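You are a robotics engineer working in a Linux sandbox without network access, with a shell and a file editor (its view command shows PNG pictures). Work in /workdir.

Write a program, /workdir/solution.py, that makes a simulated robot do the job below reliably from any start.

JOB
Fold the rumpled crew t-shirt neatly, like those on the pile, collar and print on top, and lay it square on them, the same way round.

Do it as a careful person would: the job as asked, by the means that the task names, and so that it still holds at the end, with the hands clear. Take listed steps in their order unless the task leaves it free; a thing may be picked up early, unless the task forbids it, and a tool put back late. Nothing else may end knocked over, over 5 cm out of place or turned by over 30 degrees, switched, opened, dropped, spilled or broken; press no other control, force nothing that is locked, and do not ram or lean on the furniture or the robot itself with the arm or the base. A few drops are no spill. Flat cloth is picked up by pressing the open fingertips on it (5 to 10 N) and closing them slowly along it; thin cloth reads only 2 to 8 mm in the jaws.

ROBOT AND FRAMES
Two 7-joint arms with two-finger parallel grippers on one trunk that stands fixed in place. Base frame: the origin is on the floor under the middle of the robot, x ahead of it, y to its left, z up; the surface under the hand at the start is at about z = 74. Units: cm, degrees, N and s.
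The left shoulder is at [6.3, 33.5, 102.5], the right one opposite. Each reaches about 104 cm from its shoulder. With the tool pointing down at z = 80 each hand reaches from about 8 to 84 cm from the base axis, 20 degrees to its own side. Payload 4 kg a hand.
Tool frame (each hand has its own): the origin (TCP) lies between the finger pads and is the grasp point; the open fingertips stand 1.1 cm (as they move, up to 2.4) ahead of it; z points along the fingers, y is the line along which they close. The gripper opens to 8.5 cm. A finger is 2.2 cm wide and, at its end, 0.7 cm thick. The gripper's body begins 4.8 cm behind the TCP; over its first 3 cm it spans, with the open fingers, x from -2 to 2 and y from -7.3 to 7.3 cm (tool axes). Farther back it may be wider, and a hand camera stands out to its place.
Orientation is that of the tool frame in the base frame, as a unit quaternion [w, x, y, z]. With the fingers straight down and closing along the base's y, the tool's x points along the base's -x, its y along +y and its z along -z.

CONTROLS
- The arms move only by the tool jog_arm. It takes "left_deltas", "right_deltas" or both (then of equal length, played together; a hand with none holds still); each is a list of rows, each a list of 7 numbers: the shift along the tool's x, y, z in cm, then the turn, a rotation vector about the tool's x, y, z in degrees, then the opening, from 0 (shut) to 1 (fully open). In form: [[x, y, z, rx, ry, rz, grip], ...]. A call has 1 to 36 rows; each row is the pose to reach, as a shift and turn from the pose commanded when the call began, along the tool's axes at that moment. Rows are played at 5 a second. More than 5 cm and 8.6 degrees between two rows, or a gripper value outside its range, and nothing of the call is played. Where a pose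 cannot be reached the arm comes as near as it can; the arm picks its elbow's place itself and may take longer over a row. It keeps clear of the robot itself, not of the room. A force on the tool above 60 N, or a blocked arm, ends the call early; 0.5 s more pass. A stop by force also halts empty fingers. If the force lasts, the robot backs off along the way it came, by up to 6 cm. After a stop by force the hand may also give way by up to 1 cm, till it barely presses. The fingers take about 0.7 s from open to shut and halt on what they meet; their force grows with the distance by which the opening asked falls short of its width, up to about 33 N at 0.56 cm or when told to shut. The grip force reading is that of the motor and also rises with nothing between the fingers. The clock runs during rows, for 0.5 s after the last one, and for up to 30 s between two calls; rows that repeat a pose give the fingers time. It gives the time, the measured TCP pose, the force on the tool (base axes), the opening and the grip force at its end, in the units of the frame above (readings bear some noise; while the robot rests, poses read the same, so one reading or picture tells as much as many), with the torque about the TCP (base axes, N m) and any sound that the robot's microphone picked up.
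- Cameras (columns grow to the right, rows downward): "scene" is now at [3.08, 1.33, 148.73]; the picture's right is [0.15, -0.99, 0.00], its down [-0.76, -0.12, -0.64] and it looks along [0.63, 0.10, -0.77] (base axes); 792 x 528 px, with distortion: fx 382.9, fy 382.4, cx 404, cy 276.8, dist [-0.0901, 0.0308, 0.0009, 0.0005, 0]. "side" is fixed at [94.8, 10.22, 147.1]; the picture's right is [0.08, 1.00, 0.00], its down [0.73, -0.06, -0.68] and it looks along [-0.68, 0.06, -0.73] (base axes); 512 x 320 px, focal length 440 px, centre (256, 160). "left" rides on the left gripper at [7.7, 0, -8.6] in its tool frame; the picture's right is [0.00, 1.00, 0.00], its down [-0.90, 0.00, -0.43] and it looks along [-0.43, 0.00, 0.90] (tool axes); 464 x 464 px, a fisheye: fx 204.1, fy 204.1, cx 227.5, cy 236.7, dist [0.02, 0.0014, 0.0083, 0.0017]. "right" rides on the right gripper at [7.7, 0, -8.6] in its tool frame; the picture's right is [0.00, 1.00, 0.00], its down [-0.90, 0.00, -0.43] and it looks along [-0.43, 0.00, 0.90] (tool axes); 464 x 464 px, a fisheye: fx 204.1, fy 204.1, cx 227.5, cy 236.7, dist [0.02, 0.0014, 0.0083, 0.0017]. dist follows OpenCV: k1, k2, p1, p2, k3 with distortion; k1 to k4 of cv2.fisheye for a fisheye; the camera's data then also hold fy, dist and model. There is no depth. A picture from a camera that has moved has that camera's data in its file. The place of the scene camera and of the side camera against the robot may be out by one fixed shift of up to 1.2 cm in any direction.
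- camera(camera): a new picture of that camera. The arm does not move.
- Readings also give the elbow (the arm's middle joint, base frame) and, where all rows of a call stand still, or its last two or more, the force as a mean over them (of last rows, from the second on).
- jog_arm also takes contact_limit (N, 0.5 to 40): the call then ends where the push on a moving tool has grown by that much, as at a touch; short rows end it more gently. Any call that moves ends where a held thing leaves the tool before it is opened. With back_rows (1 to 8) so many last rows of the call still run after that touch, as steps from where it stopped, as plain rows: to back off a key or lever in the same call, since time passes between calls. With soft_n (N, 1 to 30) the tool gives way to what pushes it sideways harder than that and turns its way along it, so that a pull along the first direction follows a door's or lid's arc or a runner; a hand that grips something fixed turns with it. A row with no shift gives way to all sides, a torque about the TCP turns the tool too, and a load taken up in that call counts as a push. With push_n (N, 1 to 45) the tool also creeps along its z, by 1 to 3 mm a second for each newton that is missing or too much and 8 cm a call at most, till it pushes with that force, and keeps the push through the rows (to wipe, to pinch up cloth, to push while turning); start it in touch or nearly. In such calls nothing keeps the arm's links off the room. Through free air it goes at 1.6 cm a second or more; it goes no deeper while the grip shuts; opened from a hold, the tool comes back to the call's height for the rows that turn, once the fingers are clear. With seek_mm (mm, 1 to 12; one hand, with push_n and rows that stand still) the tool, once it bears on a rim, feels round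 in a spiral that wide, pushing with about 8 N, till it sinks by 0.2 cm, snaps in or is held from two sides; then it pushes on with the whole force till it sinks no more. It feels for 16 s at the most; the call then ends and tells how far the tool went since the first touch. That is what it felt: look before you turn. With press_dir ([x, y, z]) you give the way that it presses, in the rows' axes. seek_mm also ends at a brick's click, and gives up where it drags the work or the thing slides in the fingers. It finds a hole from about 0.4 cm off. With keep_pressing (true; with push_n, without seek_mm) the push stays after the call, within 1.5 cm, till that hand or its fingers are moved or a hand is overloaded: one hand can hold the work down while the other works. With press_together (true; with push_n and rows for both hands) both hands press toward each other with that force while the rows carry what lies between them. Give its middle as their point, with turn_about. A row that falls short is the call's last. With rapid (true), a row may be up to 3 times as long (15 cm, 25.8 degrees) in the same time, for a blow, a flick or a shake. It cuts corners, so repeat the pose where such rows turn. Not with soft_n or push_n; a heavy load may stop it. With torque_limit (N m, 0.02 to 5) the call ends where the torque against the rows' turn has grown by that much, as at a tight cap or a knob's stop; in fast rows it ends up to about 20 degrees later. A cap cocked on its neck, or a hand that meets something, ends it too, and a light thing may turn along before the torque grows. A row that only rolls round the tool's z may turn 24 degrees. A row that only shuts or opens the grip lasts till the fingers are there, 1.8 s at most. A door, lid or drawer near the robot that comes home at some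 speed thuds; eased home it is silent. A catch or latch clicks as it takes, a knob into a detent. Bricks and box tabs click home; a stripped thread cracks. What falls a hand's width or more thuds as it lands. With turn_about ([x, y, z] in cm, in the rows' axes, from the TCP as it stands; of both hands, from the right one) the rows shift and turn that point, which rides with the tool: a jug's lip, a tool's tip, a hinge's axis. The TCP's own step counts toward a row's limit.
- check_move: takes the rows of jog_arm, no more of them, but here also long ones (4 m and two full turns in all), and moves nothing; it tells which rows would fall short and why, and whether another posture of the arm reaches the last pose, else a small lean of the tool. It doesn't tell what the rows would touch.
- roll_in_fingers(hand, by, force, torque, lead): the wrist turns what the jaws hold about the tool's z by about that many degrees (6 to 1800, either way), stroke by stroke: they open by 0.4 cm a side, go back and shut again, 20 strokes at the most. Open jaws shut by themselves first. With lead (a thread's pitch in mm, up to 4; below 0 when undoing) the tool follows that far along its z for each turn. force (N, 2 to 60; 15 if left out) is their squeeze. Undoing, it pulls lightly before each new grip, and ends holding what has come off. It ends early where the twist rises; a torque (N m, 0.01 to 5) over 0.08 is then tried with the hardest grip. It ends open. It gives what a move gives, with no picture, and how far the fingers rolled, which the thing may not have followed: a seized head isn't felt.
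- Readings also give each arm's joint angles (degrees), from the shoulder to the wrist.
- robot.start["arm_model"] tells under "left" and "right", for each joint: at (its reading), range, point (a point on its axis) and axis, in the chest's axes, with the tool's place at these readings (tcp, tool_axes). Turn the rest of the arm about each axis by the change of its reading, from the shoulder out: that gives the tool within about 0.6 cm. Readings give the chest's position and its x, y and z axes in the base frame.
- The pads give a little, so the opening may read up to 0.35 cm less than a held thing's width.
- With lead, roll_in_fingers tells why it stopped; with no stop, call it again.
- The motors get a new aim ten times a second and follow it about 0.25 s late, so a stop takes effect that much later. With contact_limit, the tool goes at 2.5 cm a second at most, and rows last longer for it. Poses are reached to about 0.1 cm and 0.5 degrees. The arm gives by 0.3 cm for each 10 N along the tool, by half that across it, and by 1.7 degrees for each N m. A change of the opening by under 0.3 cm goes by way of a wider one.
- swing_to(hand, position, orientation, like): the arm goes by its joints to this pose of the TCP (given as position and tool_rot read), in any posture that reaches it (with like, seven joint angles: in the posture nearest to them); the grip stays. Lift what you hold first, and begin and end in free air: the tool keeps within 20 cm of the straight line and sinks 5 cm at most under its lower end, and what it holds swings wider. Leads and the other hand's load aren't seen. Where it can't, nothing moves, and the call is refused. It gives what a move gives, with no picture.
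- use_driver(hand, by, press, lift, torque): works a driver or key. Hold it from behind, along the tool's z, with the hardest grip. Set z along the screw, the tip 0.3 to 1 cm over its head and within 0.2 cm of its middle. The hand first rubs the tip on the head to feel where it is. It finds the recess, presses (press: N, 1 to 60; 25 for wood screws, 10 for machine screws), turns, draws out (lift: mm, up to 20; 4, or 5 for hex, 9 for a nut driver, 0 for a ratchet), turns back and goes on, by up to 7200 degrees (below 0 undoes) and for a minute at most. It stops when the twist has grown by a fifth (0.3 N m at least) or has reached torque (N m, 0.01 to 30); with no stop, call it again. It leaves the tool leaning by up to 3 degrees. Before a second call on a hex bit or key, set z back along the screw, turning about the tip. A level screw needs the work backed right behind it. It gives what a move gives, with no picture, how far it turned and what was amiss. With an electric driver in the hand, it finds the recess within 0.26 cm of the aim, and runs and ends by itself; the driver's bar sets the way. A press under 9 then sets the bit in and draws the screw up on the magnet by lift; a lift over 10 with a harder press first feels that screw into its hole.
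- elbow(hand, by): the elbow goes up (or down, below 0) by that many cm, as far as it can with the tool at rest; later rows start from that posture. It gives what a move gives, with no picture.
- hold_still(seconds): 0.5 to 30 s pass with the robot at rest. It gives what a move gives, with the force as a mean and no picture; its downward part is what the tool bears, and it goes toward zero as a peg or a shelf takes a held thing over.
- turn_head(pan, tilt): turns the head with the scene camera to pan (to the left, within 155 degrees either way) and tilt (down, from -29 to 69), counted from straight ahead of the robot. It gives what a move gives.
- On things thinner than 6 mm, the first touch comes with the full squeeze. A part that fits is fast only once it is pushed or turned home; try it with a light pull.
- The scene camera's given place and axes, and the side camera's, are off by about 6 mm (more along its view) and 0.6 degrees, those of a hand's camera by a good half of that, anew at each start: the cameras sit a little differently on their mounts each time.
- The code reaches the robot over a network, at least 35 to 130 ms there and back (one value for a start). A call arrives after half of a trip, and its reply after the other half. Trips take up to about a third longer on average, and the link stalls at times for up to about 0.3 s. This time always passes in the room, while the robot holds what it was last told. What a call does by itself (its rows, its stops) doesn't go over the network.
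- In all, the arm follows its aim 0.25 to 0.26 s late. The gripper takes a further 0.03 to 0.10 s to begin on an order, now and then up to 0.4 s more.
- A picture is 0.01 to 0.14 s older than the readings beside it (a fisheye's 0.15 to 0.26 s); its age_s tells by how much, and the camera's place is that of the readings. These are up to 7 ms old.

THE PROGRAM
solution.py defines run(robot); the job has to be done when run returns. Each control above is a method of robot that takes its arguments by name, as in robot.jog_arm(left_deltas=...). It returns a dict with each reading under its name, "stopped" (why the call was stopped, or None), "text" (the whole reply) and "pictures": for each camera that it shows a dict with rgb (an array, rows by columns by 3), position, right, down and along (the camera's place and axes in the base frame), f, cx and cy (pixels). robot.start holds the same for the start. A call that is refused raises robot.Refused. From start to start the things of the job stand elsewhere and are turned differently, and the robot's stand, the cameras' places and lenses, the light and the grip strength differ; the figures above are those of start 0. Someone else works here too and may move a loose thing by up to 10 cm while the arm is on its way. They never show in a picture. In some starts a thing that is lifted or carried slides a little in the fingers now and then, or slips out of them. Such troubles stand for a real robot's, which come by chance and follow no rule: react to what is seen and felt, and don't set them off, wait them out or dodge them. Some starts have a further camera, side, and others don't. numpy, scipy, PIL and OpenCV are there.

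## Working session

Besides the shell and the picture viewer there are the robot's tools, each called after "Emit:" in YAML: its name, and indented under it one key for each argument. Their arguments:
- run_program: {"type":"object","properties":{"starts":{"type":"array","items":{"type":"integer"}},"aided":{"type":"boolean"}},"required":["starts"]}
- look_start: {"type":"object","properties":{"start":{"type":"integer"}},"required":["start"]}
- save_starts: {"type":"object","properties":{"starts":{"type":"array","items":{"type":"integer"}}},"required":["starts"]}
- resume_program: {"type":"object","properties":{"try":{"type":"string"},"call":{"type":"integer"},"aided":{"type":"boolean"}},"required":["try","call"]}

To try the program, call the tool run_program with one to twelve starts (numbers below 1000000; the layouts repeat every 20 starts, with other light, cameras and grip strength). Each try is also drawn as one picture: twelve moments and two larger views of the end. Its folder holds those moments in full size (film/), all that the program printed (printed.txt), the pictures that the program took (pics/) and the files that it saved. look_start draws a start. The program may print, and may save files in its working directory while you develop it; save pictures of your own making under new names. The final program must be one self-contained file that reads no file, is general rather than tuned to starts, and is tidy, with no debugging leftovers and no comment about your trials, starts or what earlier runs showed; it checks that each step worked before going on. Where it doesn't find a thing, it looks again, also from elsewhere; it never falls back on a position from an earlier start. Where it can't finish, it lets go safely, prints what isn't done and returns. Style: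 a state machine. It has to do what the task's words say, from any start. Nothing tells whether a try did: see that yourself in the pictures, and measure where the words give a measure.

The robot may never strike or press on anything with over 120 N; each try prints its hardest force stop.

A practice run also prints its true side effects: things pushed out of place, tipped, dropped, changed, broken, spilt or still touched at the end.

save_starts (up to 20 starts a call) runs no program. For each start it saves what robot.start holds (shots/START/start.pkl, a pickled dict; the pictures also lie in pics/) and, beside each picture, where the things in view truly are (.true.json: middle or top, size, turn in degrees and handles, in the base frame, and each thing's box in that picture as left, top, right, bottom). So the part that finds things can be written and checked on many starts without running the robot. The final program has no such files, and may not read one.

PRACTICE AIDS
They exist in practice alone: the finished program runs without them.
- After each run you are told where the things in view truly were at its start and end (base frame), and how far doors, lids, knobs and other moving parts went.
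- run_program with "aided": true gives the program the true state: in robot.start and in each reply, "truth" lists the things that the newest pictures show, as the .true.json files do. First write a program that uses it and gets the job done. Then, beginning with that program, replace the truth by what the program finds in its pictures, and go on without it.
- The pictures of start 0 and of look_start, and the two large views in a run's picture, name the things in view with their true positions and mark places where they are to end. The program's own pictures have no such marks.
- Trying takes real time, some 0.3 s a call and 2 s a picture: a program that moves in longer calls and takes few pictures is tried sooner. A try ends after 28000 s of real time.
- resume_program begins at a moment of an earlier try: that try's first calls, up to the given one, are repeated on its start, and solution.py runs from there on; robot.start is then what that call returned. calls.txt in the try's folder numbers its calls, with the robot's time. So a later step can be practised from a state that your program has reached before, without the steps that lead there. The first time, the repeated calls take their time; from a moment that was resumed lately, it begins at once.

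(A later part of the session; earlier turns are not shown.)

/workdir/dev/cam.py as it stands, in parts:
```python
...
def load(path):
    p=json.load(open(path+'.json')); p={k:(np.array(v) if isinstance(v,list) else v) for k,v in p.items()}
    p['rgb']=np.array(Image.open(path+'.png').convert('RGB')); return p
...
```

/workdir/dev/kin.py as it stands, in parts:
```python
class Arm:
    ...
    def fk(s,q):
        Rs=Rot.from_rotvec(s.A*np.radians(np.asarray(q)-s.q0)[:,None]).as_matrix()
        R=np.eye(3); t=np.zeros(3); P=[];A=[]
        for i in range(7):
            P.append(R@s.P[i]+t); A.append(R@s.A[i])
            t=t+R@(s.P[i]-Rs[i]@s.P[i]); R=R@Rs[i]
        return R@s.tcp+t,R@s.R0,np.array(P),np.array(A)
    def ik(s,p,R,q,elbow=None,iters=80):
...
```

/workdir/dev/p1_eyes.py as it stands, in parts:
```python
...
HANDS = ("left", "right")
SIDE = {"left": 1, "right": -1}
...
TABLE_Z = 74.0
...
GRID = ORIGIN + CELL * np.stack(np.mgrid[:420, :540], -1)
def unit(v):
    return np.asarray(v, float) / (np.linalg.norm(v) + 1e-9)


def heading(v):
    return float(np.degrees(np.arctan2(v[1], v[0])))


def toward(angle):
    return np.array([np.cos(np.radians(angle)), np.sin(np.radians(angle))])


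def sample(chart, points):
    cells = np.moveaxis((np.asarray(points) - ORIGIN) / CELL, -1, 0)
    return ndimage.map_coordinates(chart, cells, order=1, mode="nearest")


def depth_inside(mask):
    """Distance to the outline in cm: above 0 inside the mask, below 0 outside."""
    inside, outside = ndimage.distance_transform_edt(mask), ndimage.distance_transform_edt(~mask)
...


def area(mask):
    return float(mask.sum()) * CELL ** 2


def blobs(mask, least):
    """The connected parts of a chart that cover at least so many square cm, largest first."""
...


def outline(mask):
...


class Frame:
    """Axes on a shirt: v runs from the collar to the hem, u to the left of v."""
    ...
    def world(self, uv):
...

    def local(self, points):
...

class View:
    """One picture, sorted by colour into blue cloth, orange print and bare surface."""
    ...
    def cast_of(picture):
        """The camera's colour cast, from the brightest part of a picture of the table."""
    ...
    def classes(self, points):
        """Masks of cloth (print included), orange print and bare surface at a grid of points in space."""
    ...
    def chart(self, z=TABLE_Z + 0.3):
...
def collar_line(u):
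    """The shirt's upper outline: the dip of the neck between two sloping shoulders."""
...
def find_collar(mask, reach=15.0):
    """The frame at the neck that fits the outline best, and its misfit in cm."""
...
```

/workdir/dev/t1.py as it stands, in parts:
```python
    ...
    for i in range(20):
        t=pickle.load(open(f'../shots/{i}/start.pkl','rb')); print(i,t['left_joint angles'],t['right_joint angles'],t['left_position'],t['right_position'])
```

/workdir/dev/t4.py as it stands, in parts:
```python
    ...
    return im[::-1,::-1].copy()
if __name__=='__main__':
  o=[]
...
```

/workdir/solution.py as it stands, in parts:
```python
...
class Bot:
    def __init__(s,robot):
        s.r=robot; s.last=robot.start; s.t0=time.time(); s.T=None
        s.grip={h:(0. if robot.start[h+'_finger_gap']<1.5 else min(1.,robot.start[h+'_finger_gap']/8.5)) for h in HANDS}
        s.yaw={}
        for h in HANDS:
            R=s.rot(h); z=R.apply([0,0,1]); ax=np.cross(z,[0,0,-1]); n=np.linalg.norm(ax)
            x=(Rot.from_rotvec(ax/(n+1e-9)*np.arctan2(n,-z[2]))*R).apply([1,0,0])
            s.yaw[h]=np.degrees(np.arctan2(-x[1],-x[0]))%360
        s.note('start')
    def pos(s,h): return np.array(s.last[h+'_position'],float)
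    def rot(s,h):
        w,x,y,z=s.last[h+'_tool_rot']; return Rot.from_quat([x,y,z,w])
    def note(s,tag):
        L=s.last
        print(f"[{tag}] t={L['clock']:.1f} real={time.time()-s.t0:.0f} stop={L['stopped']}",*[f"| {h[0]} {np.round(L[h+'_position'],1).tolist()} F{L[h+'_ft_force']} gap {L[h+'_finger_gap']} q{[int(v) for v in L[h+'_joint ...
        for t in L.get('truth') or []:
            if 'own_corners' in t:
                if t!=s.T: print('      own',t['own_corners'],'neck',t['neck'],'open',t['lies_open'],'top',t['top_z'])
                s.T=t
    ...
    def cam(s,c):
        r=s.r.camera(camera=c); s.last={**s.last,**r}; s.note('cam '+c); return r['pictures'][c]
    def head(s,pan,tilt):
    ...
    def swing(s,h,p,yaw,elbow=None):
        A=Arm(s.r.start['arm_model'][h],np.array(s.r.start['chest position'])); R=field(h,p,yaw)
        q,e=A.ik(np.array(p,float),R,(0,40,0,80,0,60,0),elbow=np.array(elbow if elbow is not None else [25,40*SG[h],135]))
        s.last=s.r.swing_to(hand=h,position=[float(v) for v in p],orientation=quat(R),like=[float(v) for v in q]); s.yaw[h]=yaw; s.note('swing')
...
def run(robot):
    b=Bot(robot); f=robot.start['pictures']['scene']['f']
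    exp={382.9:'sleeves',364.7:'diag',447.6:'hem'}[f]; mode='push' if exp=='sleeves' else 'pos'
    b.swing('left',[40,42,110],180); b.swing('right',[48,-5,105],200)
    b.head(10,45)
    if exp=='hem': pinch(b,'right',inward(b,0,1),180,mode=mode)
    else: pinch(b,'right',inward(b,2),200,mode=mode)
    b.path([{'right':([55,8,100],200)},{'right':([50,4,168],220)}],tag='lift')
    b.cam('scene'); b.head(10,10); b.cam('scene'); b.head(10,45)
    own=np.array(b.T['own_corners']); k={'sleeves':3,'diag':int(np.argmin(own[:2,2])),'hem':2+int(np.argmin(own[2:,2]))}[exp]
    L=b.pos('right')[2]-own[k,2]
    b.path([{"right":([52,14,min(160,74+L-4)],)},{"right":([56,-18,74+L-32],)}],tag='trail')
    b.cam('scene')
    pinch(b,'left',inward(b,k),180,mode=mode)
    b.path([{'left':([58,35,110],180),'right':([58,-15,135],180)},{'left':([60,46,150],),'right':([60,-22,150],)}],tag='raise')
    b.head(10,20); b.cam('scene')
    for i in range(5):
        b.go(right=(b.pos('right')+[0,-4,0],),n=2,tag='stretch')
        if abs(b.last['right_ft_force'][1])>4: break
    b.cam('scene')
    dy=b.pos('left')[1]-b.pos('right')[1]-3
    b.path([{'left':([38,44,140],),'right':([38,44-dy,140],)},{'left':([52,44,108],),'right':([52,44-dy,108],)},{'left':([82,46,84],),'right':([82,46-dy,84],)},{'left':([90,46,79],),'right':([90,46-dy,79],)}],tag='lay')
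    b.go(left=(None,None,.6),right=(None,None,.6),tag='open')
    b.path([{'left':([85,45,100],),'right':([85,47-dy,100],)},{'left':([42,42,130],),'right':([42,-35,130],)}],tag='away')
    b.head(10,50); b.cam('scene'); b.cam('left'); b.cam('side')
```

View /tmp/a.png

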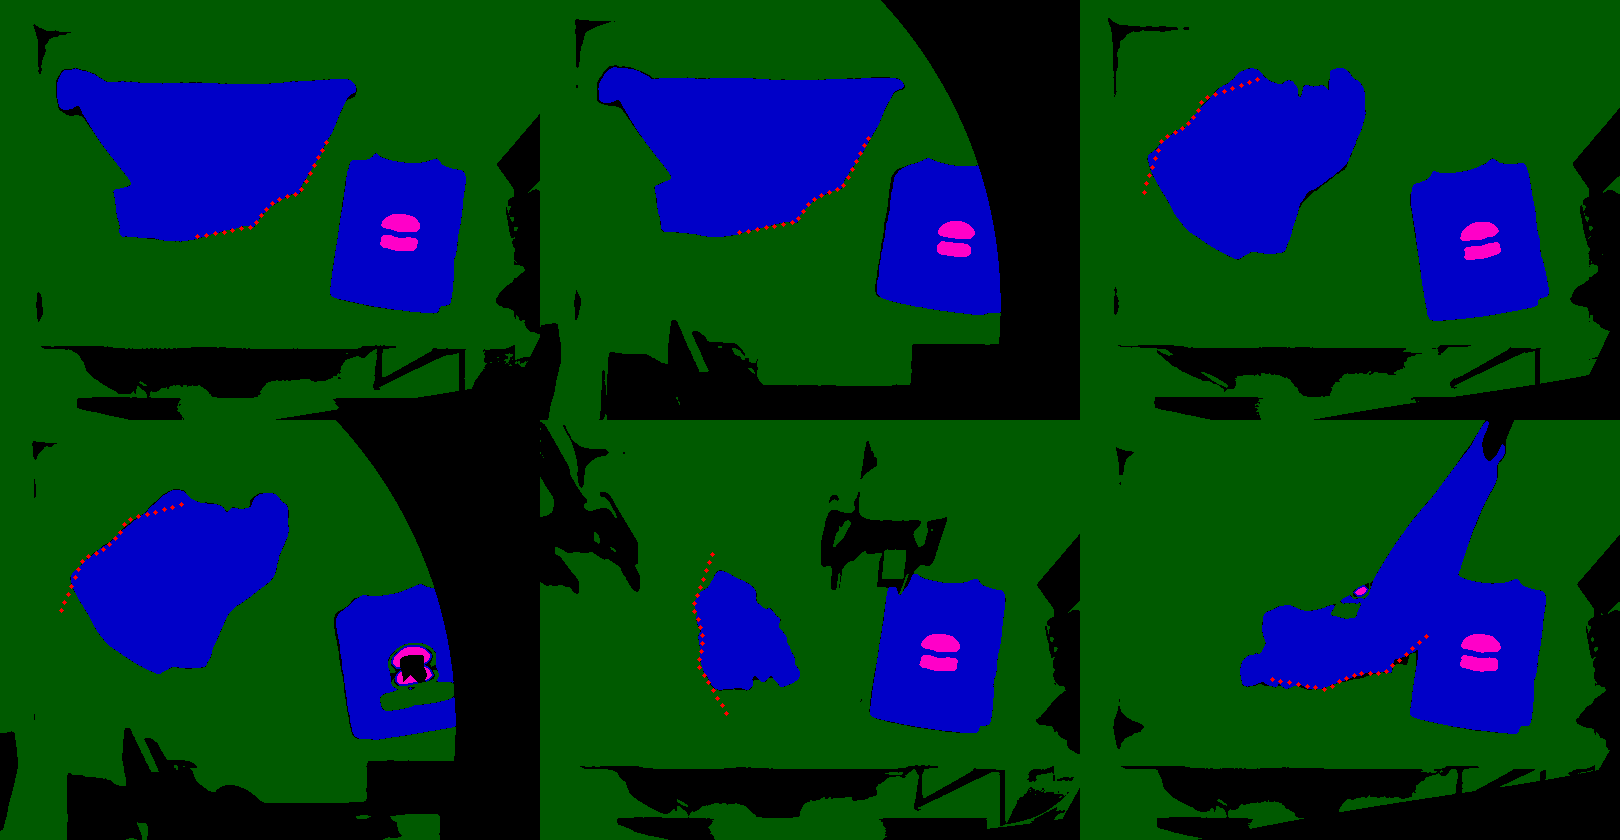

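```bash
cd /workdir/dev; cat > p2_arms.py <<'EOF'

# ---------------------------------------------------------------- moving the arms

SHOULDER = {hand: np.array([6.0, 33.2 * SIDE[hand], 102.5]) for hand in HANDS}
WRIST_TO_TCP, WRIST_REACH = 31.0, 68.0
FINGERS_DOWN = Rotation.from_quat([0, 1, 0, 0])
FULL_GAP = 8.5


def lean_of(hand, position, yaw):
    """Which way and how far (degrees) the fingers lean from straight down so that the arm reaches.

    Near the table they lean only about the closing line, so that both fingertips touch together.
    """
    offset = np.asarray(position) - SHOULDER[hand]
    distance = np.linalg.norm(offset)
    corner = (distance ** 2 + WRIST_TO_TCP ** 2 - WRIST_REACH ** 2) / (2 * WRIST_TO_TCP * distance)
    lean = np.degrees(np.arctan2(np.hypot(*offset[:2]), -offset[2]) - np.arccos(np.clip(corner, -1, 0.96)))
    lean = max(0.0, lean, 1.35 * (position[2] - 112))
    outward, square = unit(offset[:2]), toward(yaw)
    share = square @ outward
    aloft = np.clip((position[2] - 86) / 20, 0, 1)
    return lean * (aloft * outward + (1 - aloft) * square * 1.15 * share / (share ** 2 + 0.15))


def leaned(lean):
    return Rotation.from_rotvec([lean[1], -lean[0], 0], degrees=True)


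def tool_rotation(hand, position, yaw):
    return leaned(lean_of(hand, position, yaw)) * Rotation.from_euler("z", yaw, degrees=True) * FINGERS_DOWN


class Arms:
    """Straight moves of one or both hands, each given by position, yaw and finger gap."""

    def __init__(self, robot):
        self.robot, self.reading = robot, robot.start
        self.gap = {hand: FULL_GAP for hand in HANDS}
        self.yaw = {hand: 180.0 for hand in HANDS}

    def take(self, reading):
        self.reading = reading
        return reading

    def position(self, hand):
        return np.array(self.reading[hand + "_position"], float)

    def rotation(self, hand):
        return Rotation.from_quat(np.roll(self.reading[hand + "_tool_rot"], -1))

    def force(self, hand):
        return np.array(self.reading[hand + "_ft_force"], float)

    def holds(self, hand):
        return self.gap[hand] == 0 and self.reading[hand + "_finger_gap"] > 0.1

    def swing(self, hand, position, yaw, posture):
        turn = tool_rotation(hand, position, yaw)
        self.take(self.robot.swing_to(hand=hand, position=list(map(float, position)),
                                      orientation=np.roll(turn.as_quat(), 1).tolist(), like=posture))
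        self.yaw[hand] = yaw

    def move(self, *legs, **options):
        """Play legs like {"left": (position, yaw, gap), "step": cm a row}; None keeps a value.

        Returns whether the move ran to its end.
        """
        hands = [hand for hand in HANDS if any(hand in leg for leg in legs)]
        now = {hand: (self.position(hand), self.yaw[hand], self.gap[hand]) for hand in hands}
        astray = {hand: (tool_rotation(hand, *now[hand][:2]).inv() * self.rotation(hand)).as_rotvec()
                  for hand in hands}
        poses = []
        for leg in legs:
            goal = {}
            for hand in hands:
                wish = (*leg.get(hand, ()), None, None, None)
                goal[hand] = tuple(old if new is None else np.asarray(new, float)
                                   for old, new in zip(now[hand], wish))
            poses += self.rows_of(now, goal, astray, leg)
            now, astray = goal, dict.fromkeys(hands, np.zeros(3))
        for first in range(0, len(poses), 36):
            batch = poses[first:first + 36]
            rows = {hand + "_deltas": [self.delta(hand, *pose[hand]) for pose in batch] for hand in hands}
            stopped = self.take(self.robot.jog_arm(**rows, **options))["stopped"]
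            if stopped:
                break
        for hand in hands:
            self.yaw[hand], self.gap[hand] = float(now[hand][1]), float(now[hand][2])
        return not stopped

    @staticmethod
    def rows_of(start, goal, astray, leg):
        def pose(hand, t):
            position, yaw = (a + (b - a) * t for a, b in zip(start[hand][:2], goal[hand][:2]))
            turn = tool_rotation(hand, position, yaw) * Rotation.from_rotvec(astray[hand] * (1 - t))
            return position, turn, goal[hand][2]

        marks = np.linspace(0, 1, 31)
        effort = np.full(30, 1e-6)
        for hand in start:
            path = [pose(hand, t) for t in marks]
            effort = np.maximum(effort, [max(np.linalg.norm(b[0] - a[0]) / leg.get("step", 4.5),
                                             np.degrees((a[1].inv() * b[1]).magnitude()) / leg.get("turn", 7.5))
                                         for a, b in zip(path, path[1:])])
        total = np.r_[0, np.cumsum(effort)]
        count = max(leg.get("rows", 1), int(np.ceil(total[-1] - 1e-3)))
        times = np.interp(np.linspace(0, total[-1], count + 1)[1:], total, marks)
        return [{hand: pose(hand, t) for hand in start} for t in times]

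    def delta(self, hand, position, turn, gap):
        back = self.rotation(hand).inv()
        return [*back.apply(position - self.position(hand)).tolist(),
                *(back * turn).as_rotvec(degrees=True).tolist(), float(gap) / FULL_GAP]

    def press_and_shut(self, hands, style="A", force=7):
        """Press the open fingertips on the cloth and close them along it."""
        def row(hand, share, twist=0.0):
            return [0, 0, 0, 0, 0, twist, self.gap[hand] * share / FULL_GAP]
        shares = {"A": [(1, 0)] * 3 + [(0, 0)],
                  "B": [(1, 0)] * 3 + [(0.8, 1.5), (0.6, 0), (0.4, 1.5), (0.2, 0), (0, 1.5), (0, 0)],
                  "C": [(1, 0)] * 3 + [(0.5, 0), (0, 0)]}[style]
        rows = {hand + "_deltas": [row(hand, *share) for share in shares] for hand in hands}
        self.take(self.robot.jog_arm(**rows, push_n=force))
        self.gap.update(dict.fromkeys(hands, 0.0))
EOF
cat > devhooks.py <<'EOF'

# ---- development hooks
import time
from PIL import Image
class Logged:
    def __init__(s,robot):
        s._r=robot; s.start=robot.start; s.Refused=robot.Refused; s.t0=time.time(); s.T=None; s.n=0
    def __getattr__(s,name):
        def call(**kw):
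            import sys
            L=getattr(s._r,name)(**kw); s.n+=1
            f=sys._getframe(1); names=[]
            while f and len(names)<5: names.append(f.f_code.co_name); f=f.f_back
            tag='<'.join(n for n in names if n not in('move','run','work','<module>','<genexpr>','<dictcomp>'))[:40]
            if name=='camera': print(f"#{s.n} cam {kw['camera']} t={L.get('clock',0):.1f} {tag}")
            elif name!='check_move':
                print(f"#{s.n} {name[:5]} t={L['clock']:.1f} real={time.time()-s.t0:.0f} {tag}",*[f"| {h[0]} {np.round(L[h+'_position'],1).tolist()} F{L[h+'_ft_force']} gap {L[h+'_finger_gap']} q{[int(v) for v in L[h+'_joint angles']]}" for h in HANDS], ('STOP '+L['stopped']) if L['stopped'] else '',flush=True)
            for t in L.get('truth') or []:
                if 'own_corners' in t:
                    if name!='camera' and t!=s.T: print('      own',t['own_corners'],'neck',t['neck'],'open',t['lies_open'],'top',t['top_z'])
                    s.T=t
            return L
        return call
EOF
cat > e3.py <<'EOF'

PARK={'left':(46,42,124),'right':(50,-37,120)}
POST={'left':[-45,10,-40,70,8,100,5],'right':[-40,15,-40,70,10,95,0]}
def at(xy,z): return np.array([xy[0],xy[1],z],float)
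class Exp:
    def __init__(s,robot,V):
        s.robot=robot; s.a=Arms(robot); s.V=V
        s.cast={c:View.cast_of(p) for c,p in robot.start['pictures'].items()}
    def look(s,c='scene'):
        return View(s.robot.camera(camera=c)['pictures'][c],s.cast[c])
    def park(s,*first):
        s.a.move(*first,{h:(PARK[h],180) for h in HANDS})
    def find_pile(s):
        cloth,orange,_=s.look('right').chart(78.7)
        m=max(blobs(cloth,600),key=lambda b:(b&orange).sum())
        (cx,cy),(w,h),ang=cv2.minAreaRect(outline(m).astype('f4'))
        if h>w: w,h,ang=h,w,ang+90
        ang=(ang-90)%180+90
        s.pile=Frame((cx,cy),ang); print('pile',cx,cy,w,h,ang)
    def shirt(s,view):
        cloth,orange,bare=view.chart()
        P=view.cam['position']; k=(P[2]-78.7)/(P[2]-74.3)
        hide=np.zeros(cloth.shape,bool)
        for kk in (1,k):
            uv=np.abs(s.pile.local(P[:2]+(GRID-P[:2])*kk)); hide|=(uv[...,0]<16)&(uv[...,1]<20.3)
        m=blobs(cloth&~hide,30)[0]
        return m,orange&m,bare
    def yaw_for(s,closing,near=180):
        return (closing-90-near+90)%180+near-90
    def tcp(s,h,xy,yaw,clear=0.,base=TABLE_Z):
        lean=lean_of(h,at(xy,77),yaw); a=np.radians(np.linalg.norm(lean))
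        return at(xy-1.5*np.sin(a)*unit(lean),base+2.4*np.cos(a)+1.1*np.sin(a)+clear)
    def hover(s,targets,gap,z=92):
        s.a.move({h:(at(xy,z),yaw,gap) for h,(xy,yaw) in targets.items()})
    def pinch(s,targets,clear=1.):
        s.a.move({h:(s.tcp(h,xy,yaw,clear),yaw) for h,(xy,yaw) in targets.items()})
        s.a.press_and_shut(list(targets),s.V['style'])
    def shift(s,h,mask,xy,radius=12):
        cloth,_,bare=s.look(h).chart(); depth=depth_inside(mask)
        win=np.linalg.norm(GRID-xy,axis=-1)<radius
        uv=np.abs(s.pile.local(GRID)); win&=~((uv[...,0]<20)&(uv[...,1]<24))
        edge=win&cloth&ndimage.binary_dilation(bare,iterations=2)
        P=GRID[edge]
        if len(P)<20: print('no edge'); return np.zeros(2)
        fit=optimize.least_squares(lambda d:np.r_[sample(depth,P-d)-.25,d*.5],np.zeros(2)+.01,loss='soft_l1',f_scale=.4,diff_step=None)
        print('shift',fit.x,'rms',np.sqrt(np.mean(fit.fun[:-2]**2)),len(P)); return fit.x
    def tip(s,h,xy,d,radius=7):
        cloth,_,bare=s.look(h).chart(TABLE_Z+1)
        P=GRID[cloth&(np.linalg.norm(GRID-xy,axis=-1)<radius)]
        if len(P)<10: return xy
        r=P@d; q=P[r>r.max()-1.5].mean(0); q=q+d*(r.max()-q@d)
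        print('tip',xy,'->',q); return q
    def work(s):
        a=s.a; V=s.V
        for h in HANDS: a.swing(h,PARK[h],180,POST[h])
        a.take(s.robot.turn_head(pan=3,tilt=46))
        s.find_pile()
        m=s.shirt(s.look())[0]; ml=s.look('left').chart()[0]; mr=s.look('right').chart()[0]
        m=blobs(m&ml&mr,30)[0]; c=GRID[m].mean(0); ring=outline(m); p=ring[np.argmax(np.linalg.norm(ring-c,axis=1))]; d=unit(p-c)
        print('heap',c,p)
        h,o='right','left'
        yaw=s.yaw_for(heading(d),200)
        s.hover({h:(p,yaw)},4.); p=s.tip(h,p,d,4); s.pinch({h:(p-1.5*d,yaw)})
        for k in range(4):
            top=np.array([54,14 if h=='right' else 8,153.])
            a.move({h:(at(a.position(h),95),)},{h:(top,180+20*SIDE[o]),o:(PARK[o],180,4)})
            v=s.look(); P=a.position(h); out=unit(P[:2]-v.cam['position'][:2]); 
            G=np.dstack([P[:2]+2*out+(GRID[...,1:]+2.5)*np.array([-out[1],out[0]]),P[2]+10-GRID[...,:1]])
            cl=v.classes(G)[0]; cl[:,np.abs(GRID[0,:,1]+2.5)>16]=False
            L=GRID[blobs(cl,30)[0]][:,0].max()-10; print('hang length',L)
            L=float(np.clip(L,45,76))
            end=at([56,-18 if h=='right' else 43],TABLE_Z+L-27)
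            a.move({h:(at(top,TABLE_Z+L+2),)},{h:(end,180)})
            m=s.shirt(s.look())[0]; d=np.array([0,SIDE[o]*1.]); ring=outline(m); ring=ring[ring[:,0]<78]; p=ring[np.argmax(ring@d)]
            near=GRID[m&(np.linalg.norm(GRID-p,axis=-1)<6)].mean(0); d=unit(unit(p-near)+d)
            yaw=s.yaw_for(heading(d)); s.hover({o:(p,yaw)},4.); p=s.tip(o,p,d,5); s.pinch({o:(p-1.2*d,yaw)})
            span=54
            a.move({o:(at(a.position(o),90),)},{'left':([52,14+span/2,126],180),'right':([52,14-span/2,126],180)})
            def pull(): return (a.force('right')[1]-a.force('left')[1])/2
            while pull()<2.2 and span<78 and a.holds('left') and a.holds('right'):
                span+=6 if span<62 else 4; a.move({'left':([52,min(14+span/2,45),126],),'right':([52,min(14+span/2,45)-span,126],)})
            print('span',span,pull()); s.look()
            if span>=65: break
            a.move({h:(None,None,6)},{h:(PARK[h],)}); h,o=o,h
        span-=max(0,pull()-1.5)*.8
        def pair(x,z,y,span,yaw=(None,None),gap=None): return {'left':([x,y+span/2,z],yaw[0],gap),'right':([x,y-span/2,z],yaw[1],gap)}
        y=47-span/2
        a.move(pair(50,116,y-1,span),pair(82,82,y,span),pair(88,77.5,y,span))
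        a.move({h:(None,None,5) for h in HANDS},{h:(a.position(h)+[-2,1.5*SIDE[h],10],) for h in HANDS},{h:(PARK[h],180) for h in HANDS})
        m,org,_=s.shirt(s.look()); F,e=find_collar(m); print('collar',F.origin,F.angle,e,'orange',area(org),'area',area(m))
        if e>.35: return
        U=V['U']; pts=sorted([F.world([u,collar_line(u)+V['d']]) for u in (-U,U)],key=lambda p:-p[1])
        turn=heading(pts[0]-pts[1])-90
        base=(90,270) if V['close']=='across' else (180,180)
        T={h:(p,b+turn) for h,p,b in zip(HANDS,pts,base)}
        s.hover(T,V['gap'])
        T={h:(p+s.shift(h,m,p),yaw) for h,(p,yaw) in T.items()}; s.pinch(T)
        span=np.linalg.norm(pts[0]-pts[1])-V['slack']; y=19
        a.move({h:(at(a.position(h),100),) for h in HANDS},pair(66,140,y,span,base))
        s.look()
        a.move(pair(92,136,y,span),pair(88,128,y,span),pair(40,82,y,span),pair(33,77,y,span))
        a.move({h:(None,None,V['gap']+1) for h in HANDS},{h:(at(a.position(h),90),) for h in HANDS},{h:(PARK[h],180) for h in HANDS})
        m,org,_=s.shirt(s.look()); s.look('left'); F,e=find_collar(m,13); print('collar',F.origin,F.angle,e,'orange',area(org),'area',area(m))
        if not V.get('fold'): return
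        # axis from the lower body
        uvs=GRID[m]; x0=uvs[:,0].min(); x1=np.percentile(uvs[:,0],99)
        rows=np.arange(x1-22,x1-5,1.); mids=[];ws=[]
        for x in rows:
            yy=uvs[np.abs(uvs[:,0]-x)<.3,1]; mids.append((yy.min()+yy.max())/2); ws.append(yy.max()-yy.min())
        hem=np.array([rows.mean(),np.mean(mids)]); top=F.origin if e<.4 and abs(F.angle)<25 else np.array([x0,y])
        F=Frame(top,heading(hem-top)); uv=F.local(uvs); Lh=np.percentile(uv[np.abs(uv[:,0])<15,1],99.5); print('flat',F.origin,F.angle,Lh,np.round(ws,1))
        W=13.5
        for h in HANDS:
            sg=SIDE[h]; up=uv[uv[:,1]<40]; p=up[np.argmax(up[:,0]*sg+.1*up[:,1])]; low=uv[uv[:,1]>45]; q=low[np.argmax(low[:,0]*sg+.6*low[:,1])]
            print('fold',h,p,q)
            for g,inset in ((p,(2,0)),(q,(1.2,2.5))):
                g=g-np.array([inset[0]*sg,inset[1]]); src=F.world(g); dst=F.world([2*W*sg-g[0],g[1]]); w=abs(g[0])-W
                yaw=180+F.angle if src[0]>70 or src[1]<47 else 90
                s.hover({h:(src,yaw)},3.5,90); dl=s.shift(h,m,src,9); s.pinch({h:(src+dl,yaw)})
                src=src+dl; dst=dst+dl
                a.move({h:(s.tcp(h,src*.75+dst*.25,yaw,.55*w+1),),'step':3},{h:(s.tcp(h,src*.3+dst*.7,yaw,.55*w+1),),'step':3},{h:(s.tcp(h,dst,yaw,1.),),'step':3},{h:(None,None,3.5)},{h:(s.tcp(h,dst,yaw,14),)})
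            a.move({h:(PARK[h],180)}); m2=s.shirt(s.look())[0]
        m=m2; s.look('left')
        U=11.; base=(270,90) if V['close']=='across' else (180,180)
        T={h:(F.world([U*SIDE[h],collar_line(U)+1.8]),b+F.angle) for h,b in zip(HANDS,base)}
        s.hover(T,4.); T={h:(p+s.shift(h,m,p),yaw) for h,(p,yaw) in T.items()}; s.pinch(T)
        span=2*U-.5
        def onpile(v,z):
            return {h:(at(s.pile.world([-SIDE[h]*span/2,v]),z),b+s.pile.angle-180) for h,b in zip(HANDS,base)}
        a.move(pair(48,100,y,span,base),pair(66,142,y,span,base)); s.look()
        a.move({**onpile(-9,143),'step':3}); s.look()
        a.move({**onpile(-9,138),'step':2},{**onpile(19,112),'step':3}); s.look()
        a.move({**onpile(14,106),'step':3},{**onpile(-10,86),'step':3},{**onpile(-14.5,82.5),'step':2})
        a.move({h:(None,None,4) for h in HANDS},{h:(at(a.position(h),95),) for h in HANDS},{h:(PARK[h],180) for h in HANDS})
        s.look(); s.look('right')
def run(robot):
    V=VARIANTS.get(robot.start['pictures']['scene']['f']); print(V)
    Exp(Logged(robot),V).work()
EOF
cat > mk3.py <<'EOF'
import pickle
V={}
spec=[(0,14,'across','A',1),(1,17,'across','B',1),(2,20,'across','C',1),(3,20,'across','B',1),(4,23,'across','A',1),(5,14,'along','B',1),
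      (6,17,'along','C',1),(7,20,'along','A',1),(8,23,'along','B',1),(9,20,'along','B',1),(10,26,'across','B',0),(11,17,'across','A',1)]
for n,U,c,st,fold in spec:
    f=pickle.load(open(f'../shots/{n}/start.pkl','rb'))['pictures']['scene']['f']; assert f not in V
    V[f]=dict(n=n,U=U,close=c,style=st,fold=fold,gap=3.5,d=1.2 if c=='across' else 1.8,slack=0 if c=='across' else 1.5)
open('../solution.py','w').write(''.join(open(x).read() for x in('p1_eyes.py','p2_arms.py','devhooks.py','e3.py'))+f'\nVARIANTS={V}\n')
EOF
python3 mk3.py
cat > fake.py <<'EOF'
"""kinematic stand-in that replays recorded pictures, to catch crashes and unreachable rows"""
import pickle,sys,json
import numpy as np
from scipy.spatial.transform import Rotation as Rot
exec(open('/workdir/dev/kin.py').read())
from cam import load
class Fake:
    class Refused(Exception): pass
    def __init__(s,n,pics):
        s.start=pickle.load(open(f'/workdir/shots/{n}/start.pkl','rb')); s.L=dict(s.start); s.pics=pics
        s.A={h:Arm(s.start['arm_model'][h],np.array(s.start['chest position'])) for h in ('left','right')}
        s.q={h:np.array(s.start[h+'_joint angles']) for h in s.A}
    def upd(s,h):
        p,R,P,_=s.A[h].fk(s.q[h]); s.L[h+'_position']=p.tolist(); x,y,z,w=Rot.from_matrix(R).as_quat(); s.L[h+'_tool_rot']=[w,x,y,z]; s.L[h+'_joint angles']=s.q[h].tolist()
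        if P[3:,1].max()>51: print('  !! wall',h,P[3:,1].round())
    def jog_arm(s,rapid=False,**k):
        for h in s.A:
            rows=k.get(h+'_deltas')
            if not rows: continue
            assert len(rows)<=36
            p0=np.array(s.L[h+'_position']); w,x,y,z=s.L[h+'_tool_rot']; R0=Rot.from_quat([x,y,z,w]); prev=np.zeros(7)
            for r in rows:
                r=np.array(r); m=3 if rapid else 1
                assert np.linalg.norm(r[:3]-prev[:3])<=5*m and np.degrees((Rot.from_rotvec(prev[3:6],degrees=True).inv()*Rot.from_rotvec(r[3:6],degrees=True)).magnitude())<=8.6*m,(prev,r); prev=r
                q,e=s.A[h].ik(p0+R0.apply(r[:3]),R0*Rot.from_rotvec(r[3:6],degrees=True),s.q[h])
                if e>.5 or np.abs(q-s.q[h]).max()>25*m: print('  !! short/jump',h,round(e,1),(p0+R0.apply(r[:3])).round(),q.round(),np.abs(q-s.q[h]).max().round())
                s.q[h]=q; s.upd(h)
            s.L[h+'_finger_gap']=round(max(.4,8.5*rows[-1][6]),2); n=len(rows)
        d=np.linalg.norm(np.subtract(s.L['left_position'],s.L['right_position'])); t=max(0,d-67) if s.L['left_finger_gap']<1>s.L['right_finger_gap'] else 0
        s.L['left_ft_force']=[0,-round(t,1),0]; s.L['right_ft_force']=[0,round(t,1),0]
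        s.L['clock']+=n*.2+.7; return dict(s.L)
    def swing_to(s,hand,position,orientation,like):
        s.q[hand]=s.A[hand].ik(np.array(position),Rot.from_quat(np.roll(orientation,-1)),like)[0]; s.upd(hand); s.L['clock']+=8; return dict(s.L)
    def camera(s,camera): return {**s.L,'pictures':{camera:s.pics(camera,s)}}
    def turn_head(s,**k): s.L['clock']+=1.3; return dict(s.L)
    def hold_still(s,seconds): s.L['clock']+=seconds; return dict(s.L)
if __name__=='__main__':
    seq=['000','011','017','026']+['033']*20
    def pics(c,s):
        d='/workdir/runs/004_start3/pics/'
        if c=='scene': return load(d+seq.pop(0)+'_scene')
        return load(d+('000_'+c if len(seq)>20 else '034_left'))
    G={}; exec(open('/workdir/solution.py').read(),G); G['run'](Fake(int(sys.argv[1]),pics))
EOF
python3 fake.py 3 | sed 's/F\[[^]]*\]//g' | grep -v ' cam '
```

```text
{'n': 3, 'U': 20, 'close': 'across', 'style': 'B', 'fold': 1, 'gap': 3.5, 'd': 1.2, 'slack': 0}
#1 swing t=8.0 real=0 swing | l [46.0, 42.0, 124.0]  gap 8.54 q[-48, 5, -40, 68, 4, 91, 9] | r [45.0, -9.6, 105.8]  gap 8.56 q[13, 22, -26, 78, 9, 81, 140] 
#2 swing t=16.0 real=0 swing | l [46.0, 42.0, 124.0]  gap 8.54 q[-48, 5, -40, 68, 4, 91, 9] | r [50.0, -37.0, 120.0]  gap 8.56 q[-34, 14, -41, 66, 11, 92, -3] 
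#3 turn_ t=17.3 real=0  | l [46.0, 42.0, 124.0]  gap 8.54 q[-48, 5, -40, 68, 4, 91, 9] | r [50.0, -37.0, 120.0]  gap 8.56 q[-34, 14, -41, 66, 11, 92, -3] 
pile 55.23750686645508 -32.276241302490234 34.85268020629883 28.37102699279785 172.9620590209961
heap [58.66755229 13.96170715] [51.75  0.75]
#8 jog_a t=20.2 real=0 hover | l [46.0, 42.0, 124.0]  gap 8.54 q[-48, 5, -40, 68, 4, 91, 9] | r [51.7, 0.7, 92.0]  gap 4.0 q[20, 44, -31, 69, 23, 71, -79] 
tip [51.75  0.75] -> [51.20613356  0.77296815]
#10 jog_a t=21.7 real=1 pinch | l [46.0, 42.0, 124.0]  gap 8.54 q[-48, 5, -40, 68, 4, 91, 9] | r [51.9, 2.1, 77.4]  gap 4.0 q[23, 56, -27, 75, 27, 54, -84] 
#11 jog_a t=24.2 real=1 press_and_shut<pinch | l [46.0, 42.0, 124.0]  gap 8.54 q[-48, 5, -40, 68, 4, 91, 9] | r [51.9, 2.1, 77.4]  gap 0.4 q[23, 56, -27, 75, 28, 54, -84] 
#12 jog_a t=28.5 real=1  | l [46.0, 42.0, 124.0]  gap 4.0 q[-48, 5, -40, 68, 4, 91, 9] | r [54.0, 14.0, 153.0]  gap 0.4 q[19, 17, -46, 44, 30, 45, -37] 
hang length 60.0
#14 jog_a t=32.0 real=1  | l [46.0, 42.0, 124.0]  gap 4.0 q[-48, 5, -40, 68, 4, 91, 9] | r [56.0, -18.0, 107.0]  gap 0.4 q[-2, 34, -39, 61, 20, 90, -31] 
#16 jog_a t=34.5 real=1 hover | l [52.7, 24.8, 92.0]  gap 4.0 q[-14, 35, -39, 90, 24, 62, -26] | r [56.0, -18.0, 107.0]  gap 0.4 q[-2, 34, -39, 61, 20, 90, -31] 
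tip [52.75 24.75] -> [54.94703443 24.68805711]
#18 jog_a t=36.0 real=1 pinch | l [54.9, 23.5, 77.4]  gap 4.0 q[-7, 49, -31, 94, 33, 45, -34] | r [56.0, -18.0, 107.0]  gap 0.4 q[-2, 34, -39, 61, 20, 90, -31] 
#19 jog_a t=38.5 real=1 press_and_shut<pinch | l [54.9, 23.5, 77.4]  gap 0.4 q[-7, 49, -31, 94, 33, 45, -34] | r [56.0, -18.0, 107.0]  gap 0.4 q[-2, 34, -39, 61, 20, 90, -31] 
#20 jog_a t=41.6 real=1  | l [52.0, 41.0, 126.0]  gap 0.4 q[-39, 13, -43, 57, 13, 93, 1] | r [52.0, -13.0, 126.0]  gap 0.4 q[0, 19, -42, 50, 17, 95, -33] 
#21 jog_a t=42.5 real=1  | l [52.0, 44.0, 126.0]  gap 0.4 q[-41, 14, -42, 56, 13, 93, 4] | r [52.0, -16.0, 126.0]  gap 0.4 q[-5, 17, -42, 52, 16, 94, -30] 
#22 jog_a t=43.6 real=1  | l [52.0, 45.0, 126.0]  gap 0.4 q[-42, 15, -42, 56, 14, 93, 5] | r [52.0, -21.0, 126.0]  gap 0.4 q[-12, 15, -42, 56, 13, 93, -23] 
#23 jog_a t=44.5 real=1  | l [52.0, 45.0, 126.0]  gap 0.4 q[-42, 15, -42, 56, 14, 93, 5] | r [52.0, -25.0, 126.0]  gap 0.4 q[-18, 13, -41, 57, 12, 93, -17] 
span 70 3.0
#25 jog_a t=48.4 real=1  | l [88.0, 47.0, 77.5]  gap 0.4 q[-21, 73, -32, 43, 34, 40, -2] | r [88.0, -21.8, 77.5]  gap 0.4 q[1, 71, -25, 44, 40, 41, -28] 
#26 jog_a t=52.5 real=1  | l [46.0, 42.0, 124.0]  gap 5.0 q[-51, 5, -43, 68, 5, 91, 8] | r [50.0, -37.0, 120.0]  gap 5.0 q[-35, 14, -43, 66, 11, 92, -4] 
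collar [62.43042165 -4.42820789] 36.252856551023115 0.19737288899051475 orange 0.0 area 2041.625
#28 jog_a t=57.0 real=1 hover | l [56.6, 16.1, 92.0]  gap 3.5 q[-6, 45, -48, 77, 34, 71, 9] | r [80.3, -16.2, 92.0]  gap 3.5 q[13, 67, -41, 25, 60, 84, 94] 
shift [ 1.01888678 -0.18570651] rms 0.1252098859354478 172
shift [ 2.99581654 -2.28196888] rms 0.2391494855847573 107
#31 jog_a t=58.5 real=2 pinch | l [57.6, 15.9, 77.4]  gap 3.5 q[-4, 57, -41, 83, 42, 55, 4] | r [82.8, -17.8, 77.6]  gap 3.5 q[19, 85, -36, 10, 64, 81, 97] 
#32 jog_a t=61.0 real=2 press_and_shut<pinch | l [57.6, 15.9, 77.4]  gap 0.4 q[-4, 57, -41, 83, 42, 55, 4] | r [82.8, -17.8, 77.6]  gap 0.4 q[19, 85, -36, 10, 64, 81, 97] 
#33 jog_a t=65.3 real=2  | l [66.0, 39.0, 140.0]  gap 0.4 q[-37, 21, -65, 43, 38, 76, 80] | r [66.0, -1.0, 140.0]  gap 0.4 q[2, 25, -58, 43, 40, 62, 45] 
  !! wall left [51. 43. 39. 39.]
  !! wall left [52. 43. 39. 39.]
  !! wall left [52. 43. 39. 39.]
  !! wall left [53. 43. 39. 39.]
  !! wall left [53. 43. 39. 39.]
  !! wall left [52. 43. 39. 39.]
  !! short/jump right 0.0 [ 92.  -1. 136.] [23. 44.  8. 43. 70. -3. -6.] 38.0
  !! short/jump right 0.0 [ 91.  -1. 134.] [ 11.  45. -27.  44.  73.  11.  15.] 35.0
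#35 jog_a t=71.6 real=2  | l [33.0, 39.0, 77.0]  gap 0.4 q[-42, 38, -40, 136, 63, 26, 37] | r [33.0, -1.0, 77.0]  gap 0.4 q[21, 48, -43, 110, 49, 42, -4] 
#36 jog_a t=75.7 real=2  | l [46.0, 42.0, 124.0]  gap 4.5 q[-61, 7, -57, 68, 8, 91, 6] | r [50.0, -37.0, 120.0]  gap 4.5 q[-35, 14, -43, 66, 11, 92, -4] 
collar [62.42156633 -4.4318673 ] 36.30134423455503 0.19841969184121627 orange 0.0 area 2041.625
flat [54.5 19. ] -15.108389705704516 43.25720948836186 [48.2 49.8 51.  52.5 53.8 54.8 56.  57.2 58.8 59.8 61.  61.8 62.8 64.
 64.8 70.8 71.5]
fold left [40.72598542 30.95491256] [-14.25790547  45.02249029]
  !! wall left [51. 49. 49. 48.]
  !! wall left [53. 51. 50. 49.]
  !! wall left [54. 53. 53. 50.]
#39 jog_a t=79.2 real=2 hover | l [94.5, 48.3, 90.0]  gap 3.5 q[-30, 74, -57, 38, 44, 35, 19] | r [50.0, -37.0, 120.0]  gap 4.5 q[-35, 14, -43, 66, 11, 92, -4] 
shift [ 1.02175237 -0.47113501] rms 0.26339210352938763 22
  !! wall left [55. 54. 54. 51.]
  !! wall left [55. 54. 54. 51.]
  !! wall left [55. 54. 54. 51.]
#41 jog_a t=80.5 real=2 pinch | l [94.4, 48.1, 77.4]  gap 3.5 q[-30, 86, -60, 35, 43, 30, 27] | r [50.0, -37.0, 120.0]  gap 4.5 q[-35, 14, -43, 66, 11, 92, -4] 
  !! wall left [55. 54. 54. 51.]
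  !! wall left [55. 54. 54. 51.]
  !! wall left [55. 54. 54. 51.]
  !! wall left [55. 54. 54. 51.]
  !! wall left [55. 54. 54. 51.]
  !! wall left [55. 54. 54. 51.]
  !! wall left [55. 54. 54. 51.]
  !! wall left [55. 54. 54. 51.]
  !! wall left [55. 54. 54. 51.]
#42 jog_a t=83.0 real=2 press_and_shut<pinch | l [94.4, 48.2, 77.4]  gap 0.4 q[-30, 86, -60, 35, 43, 30, 27] | r [50.0, -37.0, 120.0]  gap 4.5 q[-35, 14, -43, 66, 11, 92, -4] 
  !! wall left [54. 53. 52. 49.]
  !! wall left [53. 51. 50. 47.]
  !! wall left [52. 49. 48. 45.]
#43 jog_a t=88.9 real=2  | l [81.6, -0.7, 90.6]  gap 3.5 q[14, 63, -38, 44, 49, 51, -31] | r [50.0, -37.0, 120.0]  gap 4.5 q[-35, 14, -43, 66, 11, 92, -4] 
#44 jog_a t=90.4 real=2 hover | l [91.5, -7.0, 90.0]  gap 3.5 q[23, 69, -13, 43, 69, 17, -66] | r [50.0, -37.0, 120.0]  gap 4.5 q[-35, 14, -43, 66, 11, 92, -4] 
shift [ 0.77439485 -0.49535146] rms 0.21284154814469958 119
#46 jog_a t=91.7 real=2 pinch | l [91.1, -7.2, 77.2]  gap 3.5 q[32, 80, 11, 42, 81, 7, -98] | r [50.0, -37.0, 120.0]  gap 4.5 q[-35, 14, -43, 66, 11, 92, -4] 
#47 jog_a t=94.2 real=2 press_and_shut<pinch | l [91.1, -7.2, 77.2]  gap 0.4 q[32, 80, 11, 42, 81, 7, -98] | r [50.0, -37.0, 120.0]  gap 4.5 q[-35, 14, -43, 66, 11, 92, -4] 
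  !! short/jump left 2.4 [104.  40.  78.] [ -11.   99. -102.    4.   55.   30.   55.] 21.0
  !! short/jump left 11.7 [105.  43.  77.] [ -10.   98. -114.    4.   58.   33.   66.] 12.0
  !! short/jump left 18.0 [105.  46.  77.] [ -10.   96. -131.    4.   67.   34.   75.] 17.0
  !! short/jump left 23.2 [106.  49.  77.] [ -12.   93. -152.    4.   81.   33.   83.] 20.0
  !! short/jump left 23.0 [106.  49.  77.] [ -14.   92. -169.    4.  100.   30.   81.] 19.0
  !! wall left [45. 50. 53. 48.]
  !! short/jump left 19.6 [106.  49.  81.] [ -15.   91. -173.    4.  106.   30.   78.] 7.0
  !! wall left [45. 51. 54. 50.]
  !! short/jump left 16.6 [106.  49.  86.] [ -15.   90. -173.    4.  107.   31.   75.] 3.0
  !! wall left [46. 52. 54. 50.]
  !! short/jump left 9.6 [106.  49.  90.] [ -14.   89. -173.    4.  120.   29.   63.] 13.0
  !! wall left [45. 51. 53. 50.]
#48 jog_a t=99.7 real=2  | l [106.3, 47.7, 98.5]  gap 3.5 q[-14, 89, -173, 4, 119, 29, 63] | r [50.0, -37.0, 120.0]  gap 4.5 q[-35, 14, -43, 66, 11, 92, -4] 
  !! short/jump left 0.0 [102.  47. 100.] [ -20.  103. -158.   40.  139.   40.   27.] 37.0
  !! wall left [48. 50. 51. 49.]
  !! wall left [51. 47. 45. 45.]
  !! wall left [53. 47. 44. 44.]
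  !! wall left [54. 47. 44. 44.]
  !! wall left [54. 47. 44. 44.]
  !! wall left [54. 47. 43. 43.]
  !! wall left [55. 46. 42. 42.]
  !! wall left [56. 46. 41. 42.]
  !! wall left [56. 46. 40. 41.]
#49 jog_a t=103.6 real=3  | l [46.0, 42.0, 124.0]  gap 3.5 q[-59, 39, -119, 68, 56, 113, -31] | r [50.0, -37.0, 120.0]  gap 4.5 q[-35, 14, -43, 66, 11, 92, -4] 
fold right [-29.21952802  39.4806178 ] [-31.41365467  48.61835868]
#51 jog_a t=106.7 real=3 hover | l [46.0, 42.0, 124.0]  gap 3.5 q[-59, 39, -119, 68, 56, 113, -31] | r [85.5, -17.6, 90.0]  gap 3.5 q[8, 61, -23, 42, 41, 55, -47] 
shift [ 0.45086034 -1.23162786] rms 0.1322027735025014 79
#53 jog_a t=108.0 real=3 pinch | l [46.0, 42.0, 124.0]  gap 3.5 q[-59, 39, -119, 68, 56, 113, -31] | r [85.3, -18.6, 77.6]  gap 3.5 q[8, 71, -21, 41, 42, 50, -49] 
#54 jog_a t=110.5 real=3 press_and_shut<pinch | l [46.0, 42.0, 124.0]  gap 3.5 q[-59, 39, -119, 68, 56, 113, -31] | r [85.3, -18.6, 77.6]  gap 0.4 q[8, 71, -21, 41, 42, 50, -49] 
  !! short/jump right 0.8 [91.  4. 81.] [ 37.  94.   2.   4.  59.  53. -78.] 15.0
  !! short/jump right 9.5 [91.  6. 79.] [ 38. 101.  18.   4.  51.  54. -83.] 17.0
  !! short/jump right 17.0 [92.  8. 77.] [ 37. 104.  47.   4.  26.  58. -85.] 28.0
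  !! short/jump right 16.2 [92.  8. 77.] [ 37. 102.  73.   4.   1.  59. -89.] 27.0
  !! short/jump right 13.3 [92.  8. 80.] [ 38.  99.  91.   4. -14.  58. -91.] 17.0
  !! short/jump right 11.0 [92.  8. 84.] [ 39.  96. 100.   4. -24.  58. -89.] 9.0
  !! short/jump right 6.3 [92.  8. 87.] [ 40.  93. 102.   4. -31.  55. -84.] 7.0
#55 jog_a t=114.8 real=3  | l [46.0, 42.0, 124.0]  gap 3.5 q[-59, 39, -119, 68, 56, 113, -31] | r [91.8, 8.1, 89.8]  gap 3.5 q[45, 90, 95, 13, -36, 44, -72] 
#56 jog_a t=116.9 real=3 hover | l [46.0, 42.0, 124.0]  gap 3.5 q[-59, 39, -119, 68, 56, 113, -31] | r [91.1, -22.2, 90.0]  gap 3.5 q[29, 69, 62, 44, -54, 47, -7] 
shift [ 0.68895931 -1.4928959 ] rms 0.24984180061208133 166
#58 jog_a t=118.2 real=3 pinch | l [46.0, 42.0, 124.0]  gap 3.5 q[-59, 39, -119, 68, 56, 113, -31] | r [90.9, -23.4, 77.6]  gap 3.5 q[28, 79, 60, 43, -55, 42, -8] 
#59 jog_a t=120.7 real=3 press_and_shut<pinch | l [46.0, 42.0, 124.0]  gap 3.5 q[-59, 39, -119, 68, 56, 113, -31] | r [90.9, -23.4, 77.6]  gap 0.4 q[28, 79, 60, 43, -55, 42, -8] 
  !! short/jump right 3.5 [97. -1. 86.] [ 34.  95. 107.   4. -35.  48. -82.] 16.0
  !! short/jump right 12.0 [97.  1. 84.] [ 32.  95. 113.   4. -37.  52. -87.] 6.0
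  !! short/jump right 18.6 [98.  3. 82.] [ 31.  95. 117.   4. -40.  54. -92.] 5.0
  !! short/jump right 24.4 [98.  5. 81.] [ 30.  95. 120.   4. -40.  57. -96.] 4.0
  !! short/jump right 29.6 [99.  7. 79.] [  30.   95.  121.    4.  -39.   59. -100.] 4.0
  !! short/jump right 34.5 [99.  9. 77.] [  30.   95.  122.    4.  -38.   62. -104.] 4.0
  !! short/jump right 34.5 [99.  9. 77.] [  30.   95.  121.    4.  -38.   62. -104.] 0.0
  !! short/jump right 32.9 [99.  9. 80.] [  30.   94.  122.    4.  -37.   62. -102.] 1.0
  !! short/jump right 31.5 [99.  9. 84.] [  31.   93.  122.    4.  -37.   62. -101.] 1.0
  !! short/jump right 28.7 [99.  9. 87.] [ 31.  91. 121.   4. -38.  59. -99.] 3.0
  !! short/jump right 23.6 [99.  9. 90.] [ 31.  89. 120.   4. -42.  52. -95.] 7.0
#60 jog_a t=125.6 real=3  | l [46.0, 42.0, 124.0]  gap 3.5 q[-59, 39, -119, 68, 56, 113, -31] | r [98.8, -10.2, 99.0]  gap 3.5 q[31, 89, 119, 4, -41, 52, -95] 
  !! short/jump right 0.0 [ 97. -11. 100.] [ 41.  89. 109.  30. -52.  42. -68.] 27.0
#61 jog_a t=129.3 real=3  | l [46.0, 42.0, 124.0]  gap 3.5 q[-59, 39, -119, 68, 56, 113, -31] | r [50.0, -37.0, 120.0]  gap 3.5 q[47, 23, 88, 69, -30, 98, 31] 
  !! wall left [56. 45. 40. 41.]
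  !! wall left [56. 45. 39. 40.]
  !! wall left [56. 44. 39. 39.]
  !! wall left [55. 44. 38. 38.]
  !! wall left [55. 43. 38. 38.]
  !! wall left [54. 43. 37. 37.]
  !! wall left [54. 42. 36. 36.]
  !! wall left [54. 41. 35. 35.]
  !! wall left [53. 40. 34. 34.]
  !! wall left [53. 40. 33. 33.]
  !! wall left [52. 39. 32. 32.]
  !! wall left [52. 38. 31. 31.]
  !! wall left [51. 37. 30. 30.]
#64 jog_a t=133.0 real=3 hover | l [61.0, 28.7, 92.0]  gap 4.0 q[-26, 58, -73, 73, 55, 85, -115] | r [55.2, 7.4, 92.0]  gap 4.0 q[63, 69, 90, 51, -74, 103, -115] 
shift [ 1.13979915 -0.17975214] rms 0.17124223190468763 236
shift [ 0.9736458 -0.7217048] rms 0.1587632169788503 163
#67 jog_a t=134.5 real=4 pinch | l [62.1, 28.5, 77.4]  gap 4.0 q[-24, 69, -65, 78, 64, 72, -120] | r [56.2, 6.7, 77.4]  gap 4.0 q[64, 81, 86, 60, -80, 91, -109] 
#68 jog_a t=137.0 real=4 press_and_shut<pinch | l [62.1, 28.5, 77.4]  gap 0.4 q[-24, 69, -65, 78, 64, 72, -120] | r [56.2, 6.7, 77.4]  gap 0.4 q[64, 81, 86, 60, -80, 91, -109] 
  !! wall left [51. 36. 29. 29.]
  !! wall left [52. 36. 29. 29.]
  !! wall left [52. 37. 29. 29.]
  !! wall left [52. 37. 29. 29.]
  !! wall left [52. 37. 30. 30.]
  !! wall left [52. 37. 30. 30.]
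  !! wall left [51. 37. 30. 30.]
#69 jog_a t=141.1 real=4  | l [66.0, 29.7, 142.0]  gap 0.4 q[-32, 26, -86, 43, 56, 79, -113] | r [66.0, 8.2, 142.0]  gap 0.4 q[66, 39, 103, 47, -87, 70, -96] 
#71 jog_a t=145.4 real=4  | l [65.5, -22.7, 143.0]  gap 0.4 q[20, 40, -68, 43, 77, 37, -159] | r [62.9, -44.0, 143.0]  gap 0.4 q[33, 27, 108, 46, -66, 89, -61] 
#73 jog_a t=149.3 real=4  | l [37.7, -19.3, 112.0]  gap 0.4 q[37, 46, -70, 44, 51, 98, -163] | r [35.1, -40.6, 112.0]  gap 0.4 q[54, 36, 122, 96, -31, 103, -31] 
  !! short/jump left 1.0 [ 68. -23.  85.] [  28.   87.  -86.    4.   45.   76. -110.] 11.0
  !! short/jump left 6.8 [ 69. -23.  84.] [  29.   89.  -91.    4.   46.   76. -104.] 6.0
  !! short/jump left 11.9 [ 71. -23.  83.] [  30.   91. -101.    4.   51.   77.  -98.] 9.0
#75 jog_a t=153.4 real=4  | l [62.1, -27.8, 84.1]  gap 0.4 q[30, 90, -100, 4, 50, 76, -97] | r [68.3, -44.7, 82.5]  gap 0.4 q[15, 72, 78, 60, -69, 89, -54] 
  !! wall left [52. 38. 31. 30.]
  !! wall left [54. 41. 34. 34.]
  !! wall left [56. 43. 37. 38.]
  !! wall left [57. 46. 40. 41.]
#76 jog_a t=158.9 real=4  | l [46.0, 42.0, 124.0]  gap 4.0 q[-58, 40, -120, 68, 57, 115, -32] | r [50.0, -37.0, 120.0]  gap 4.0 q[47, 23, 88, 69, -30, 98, 31] 
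```

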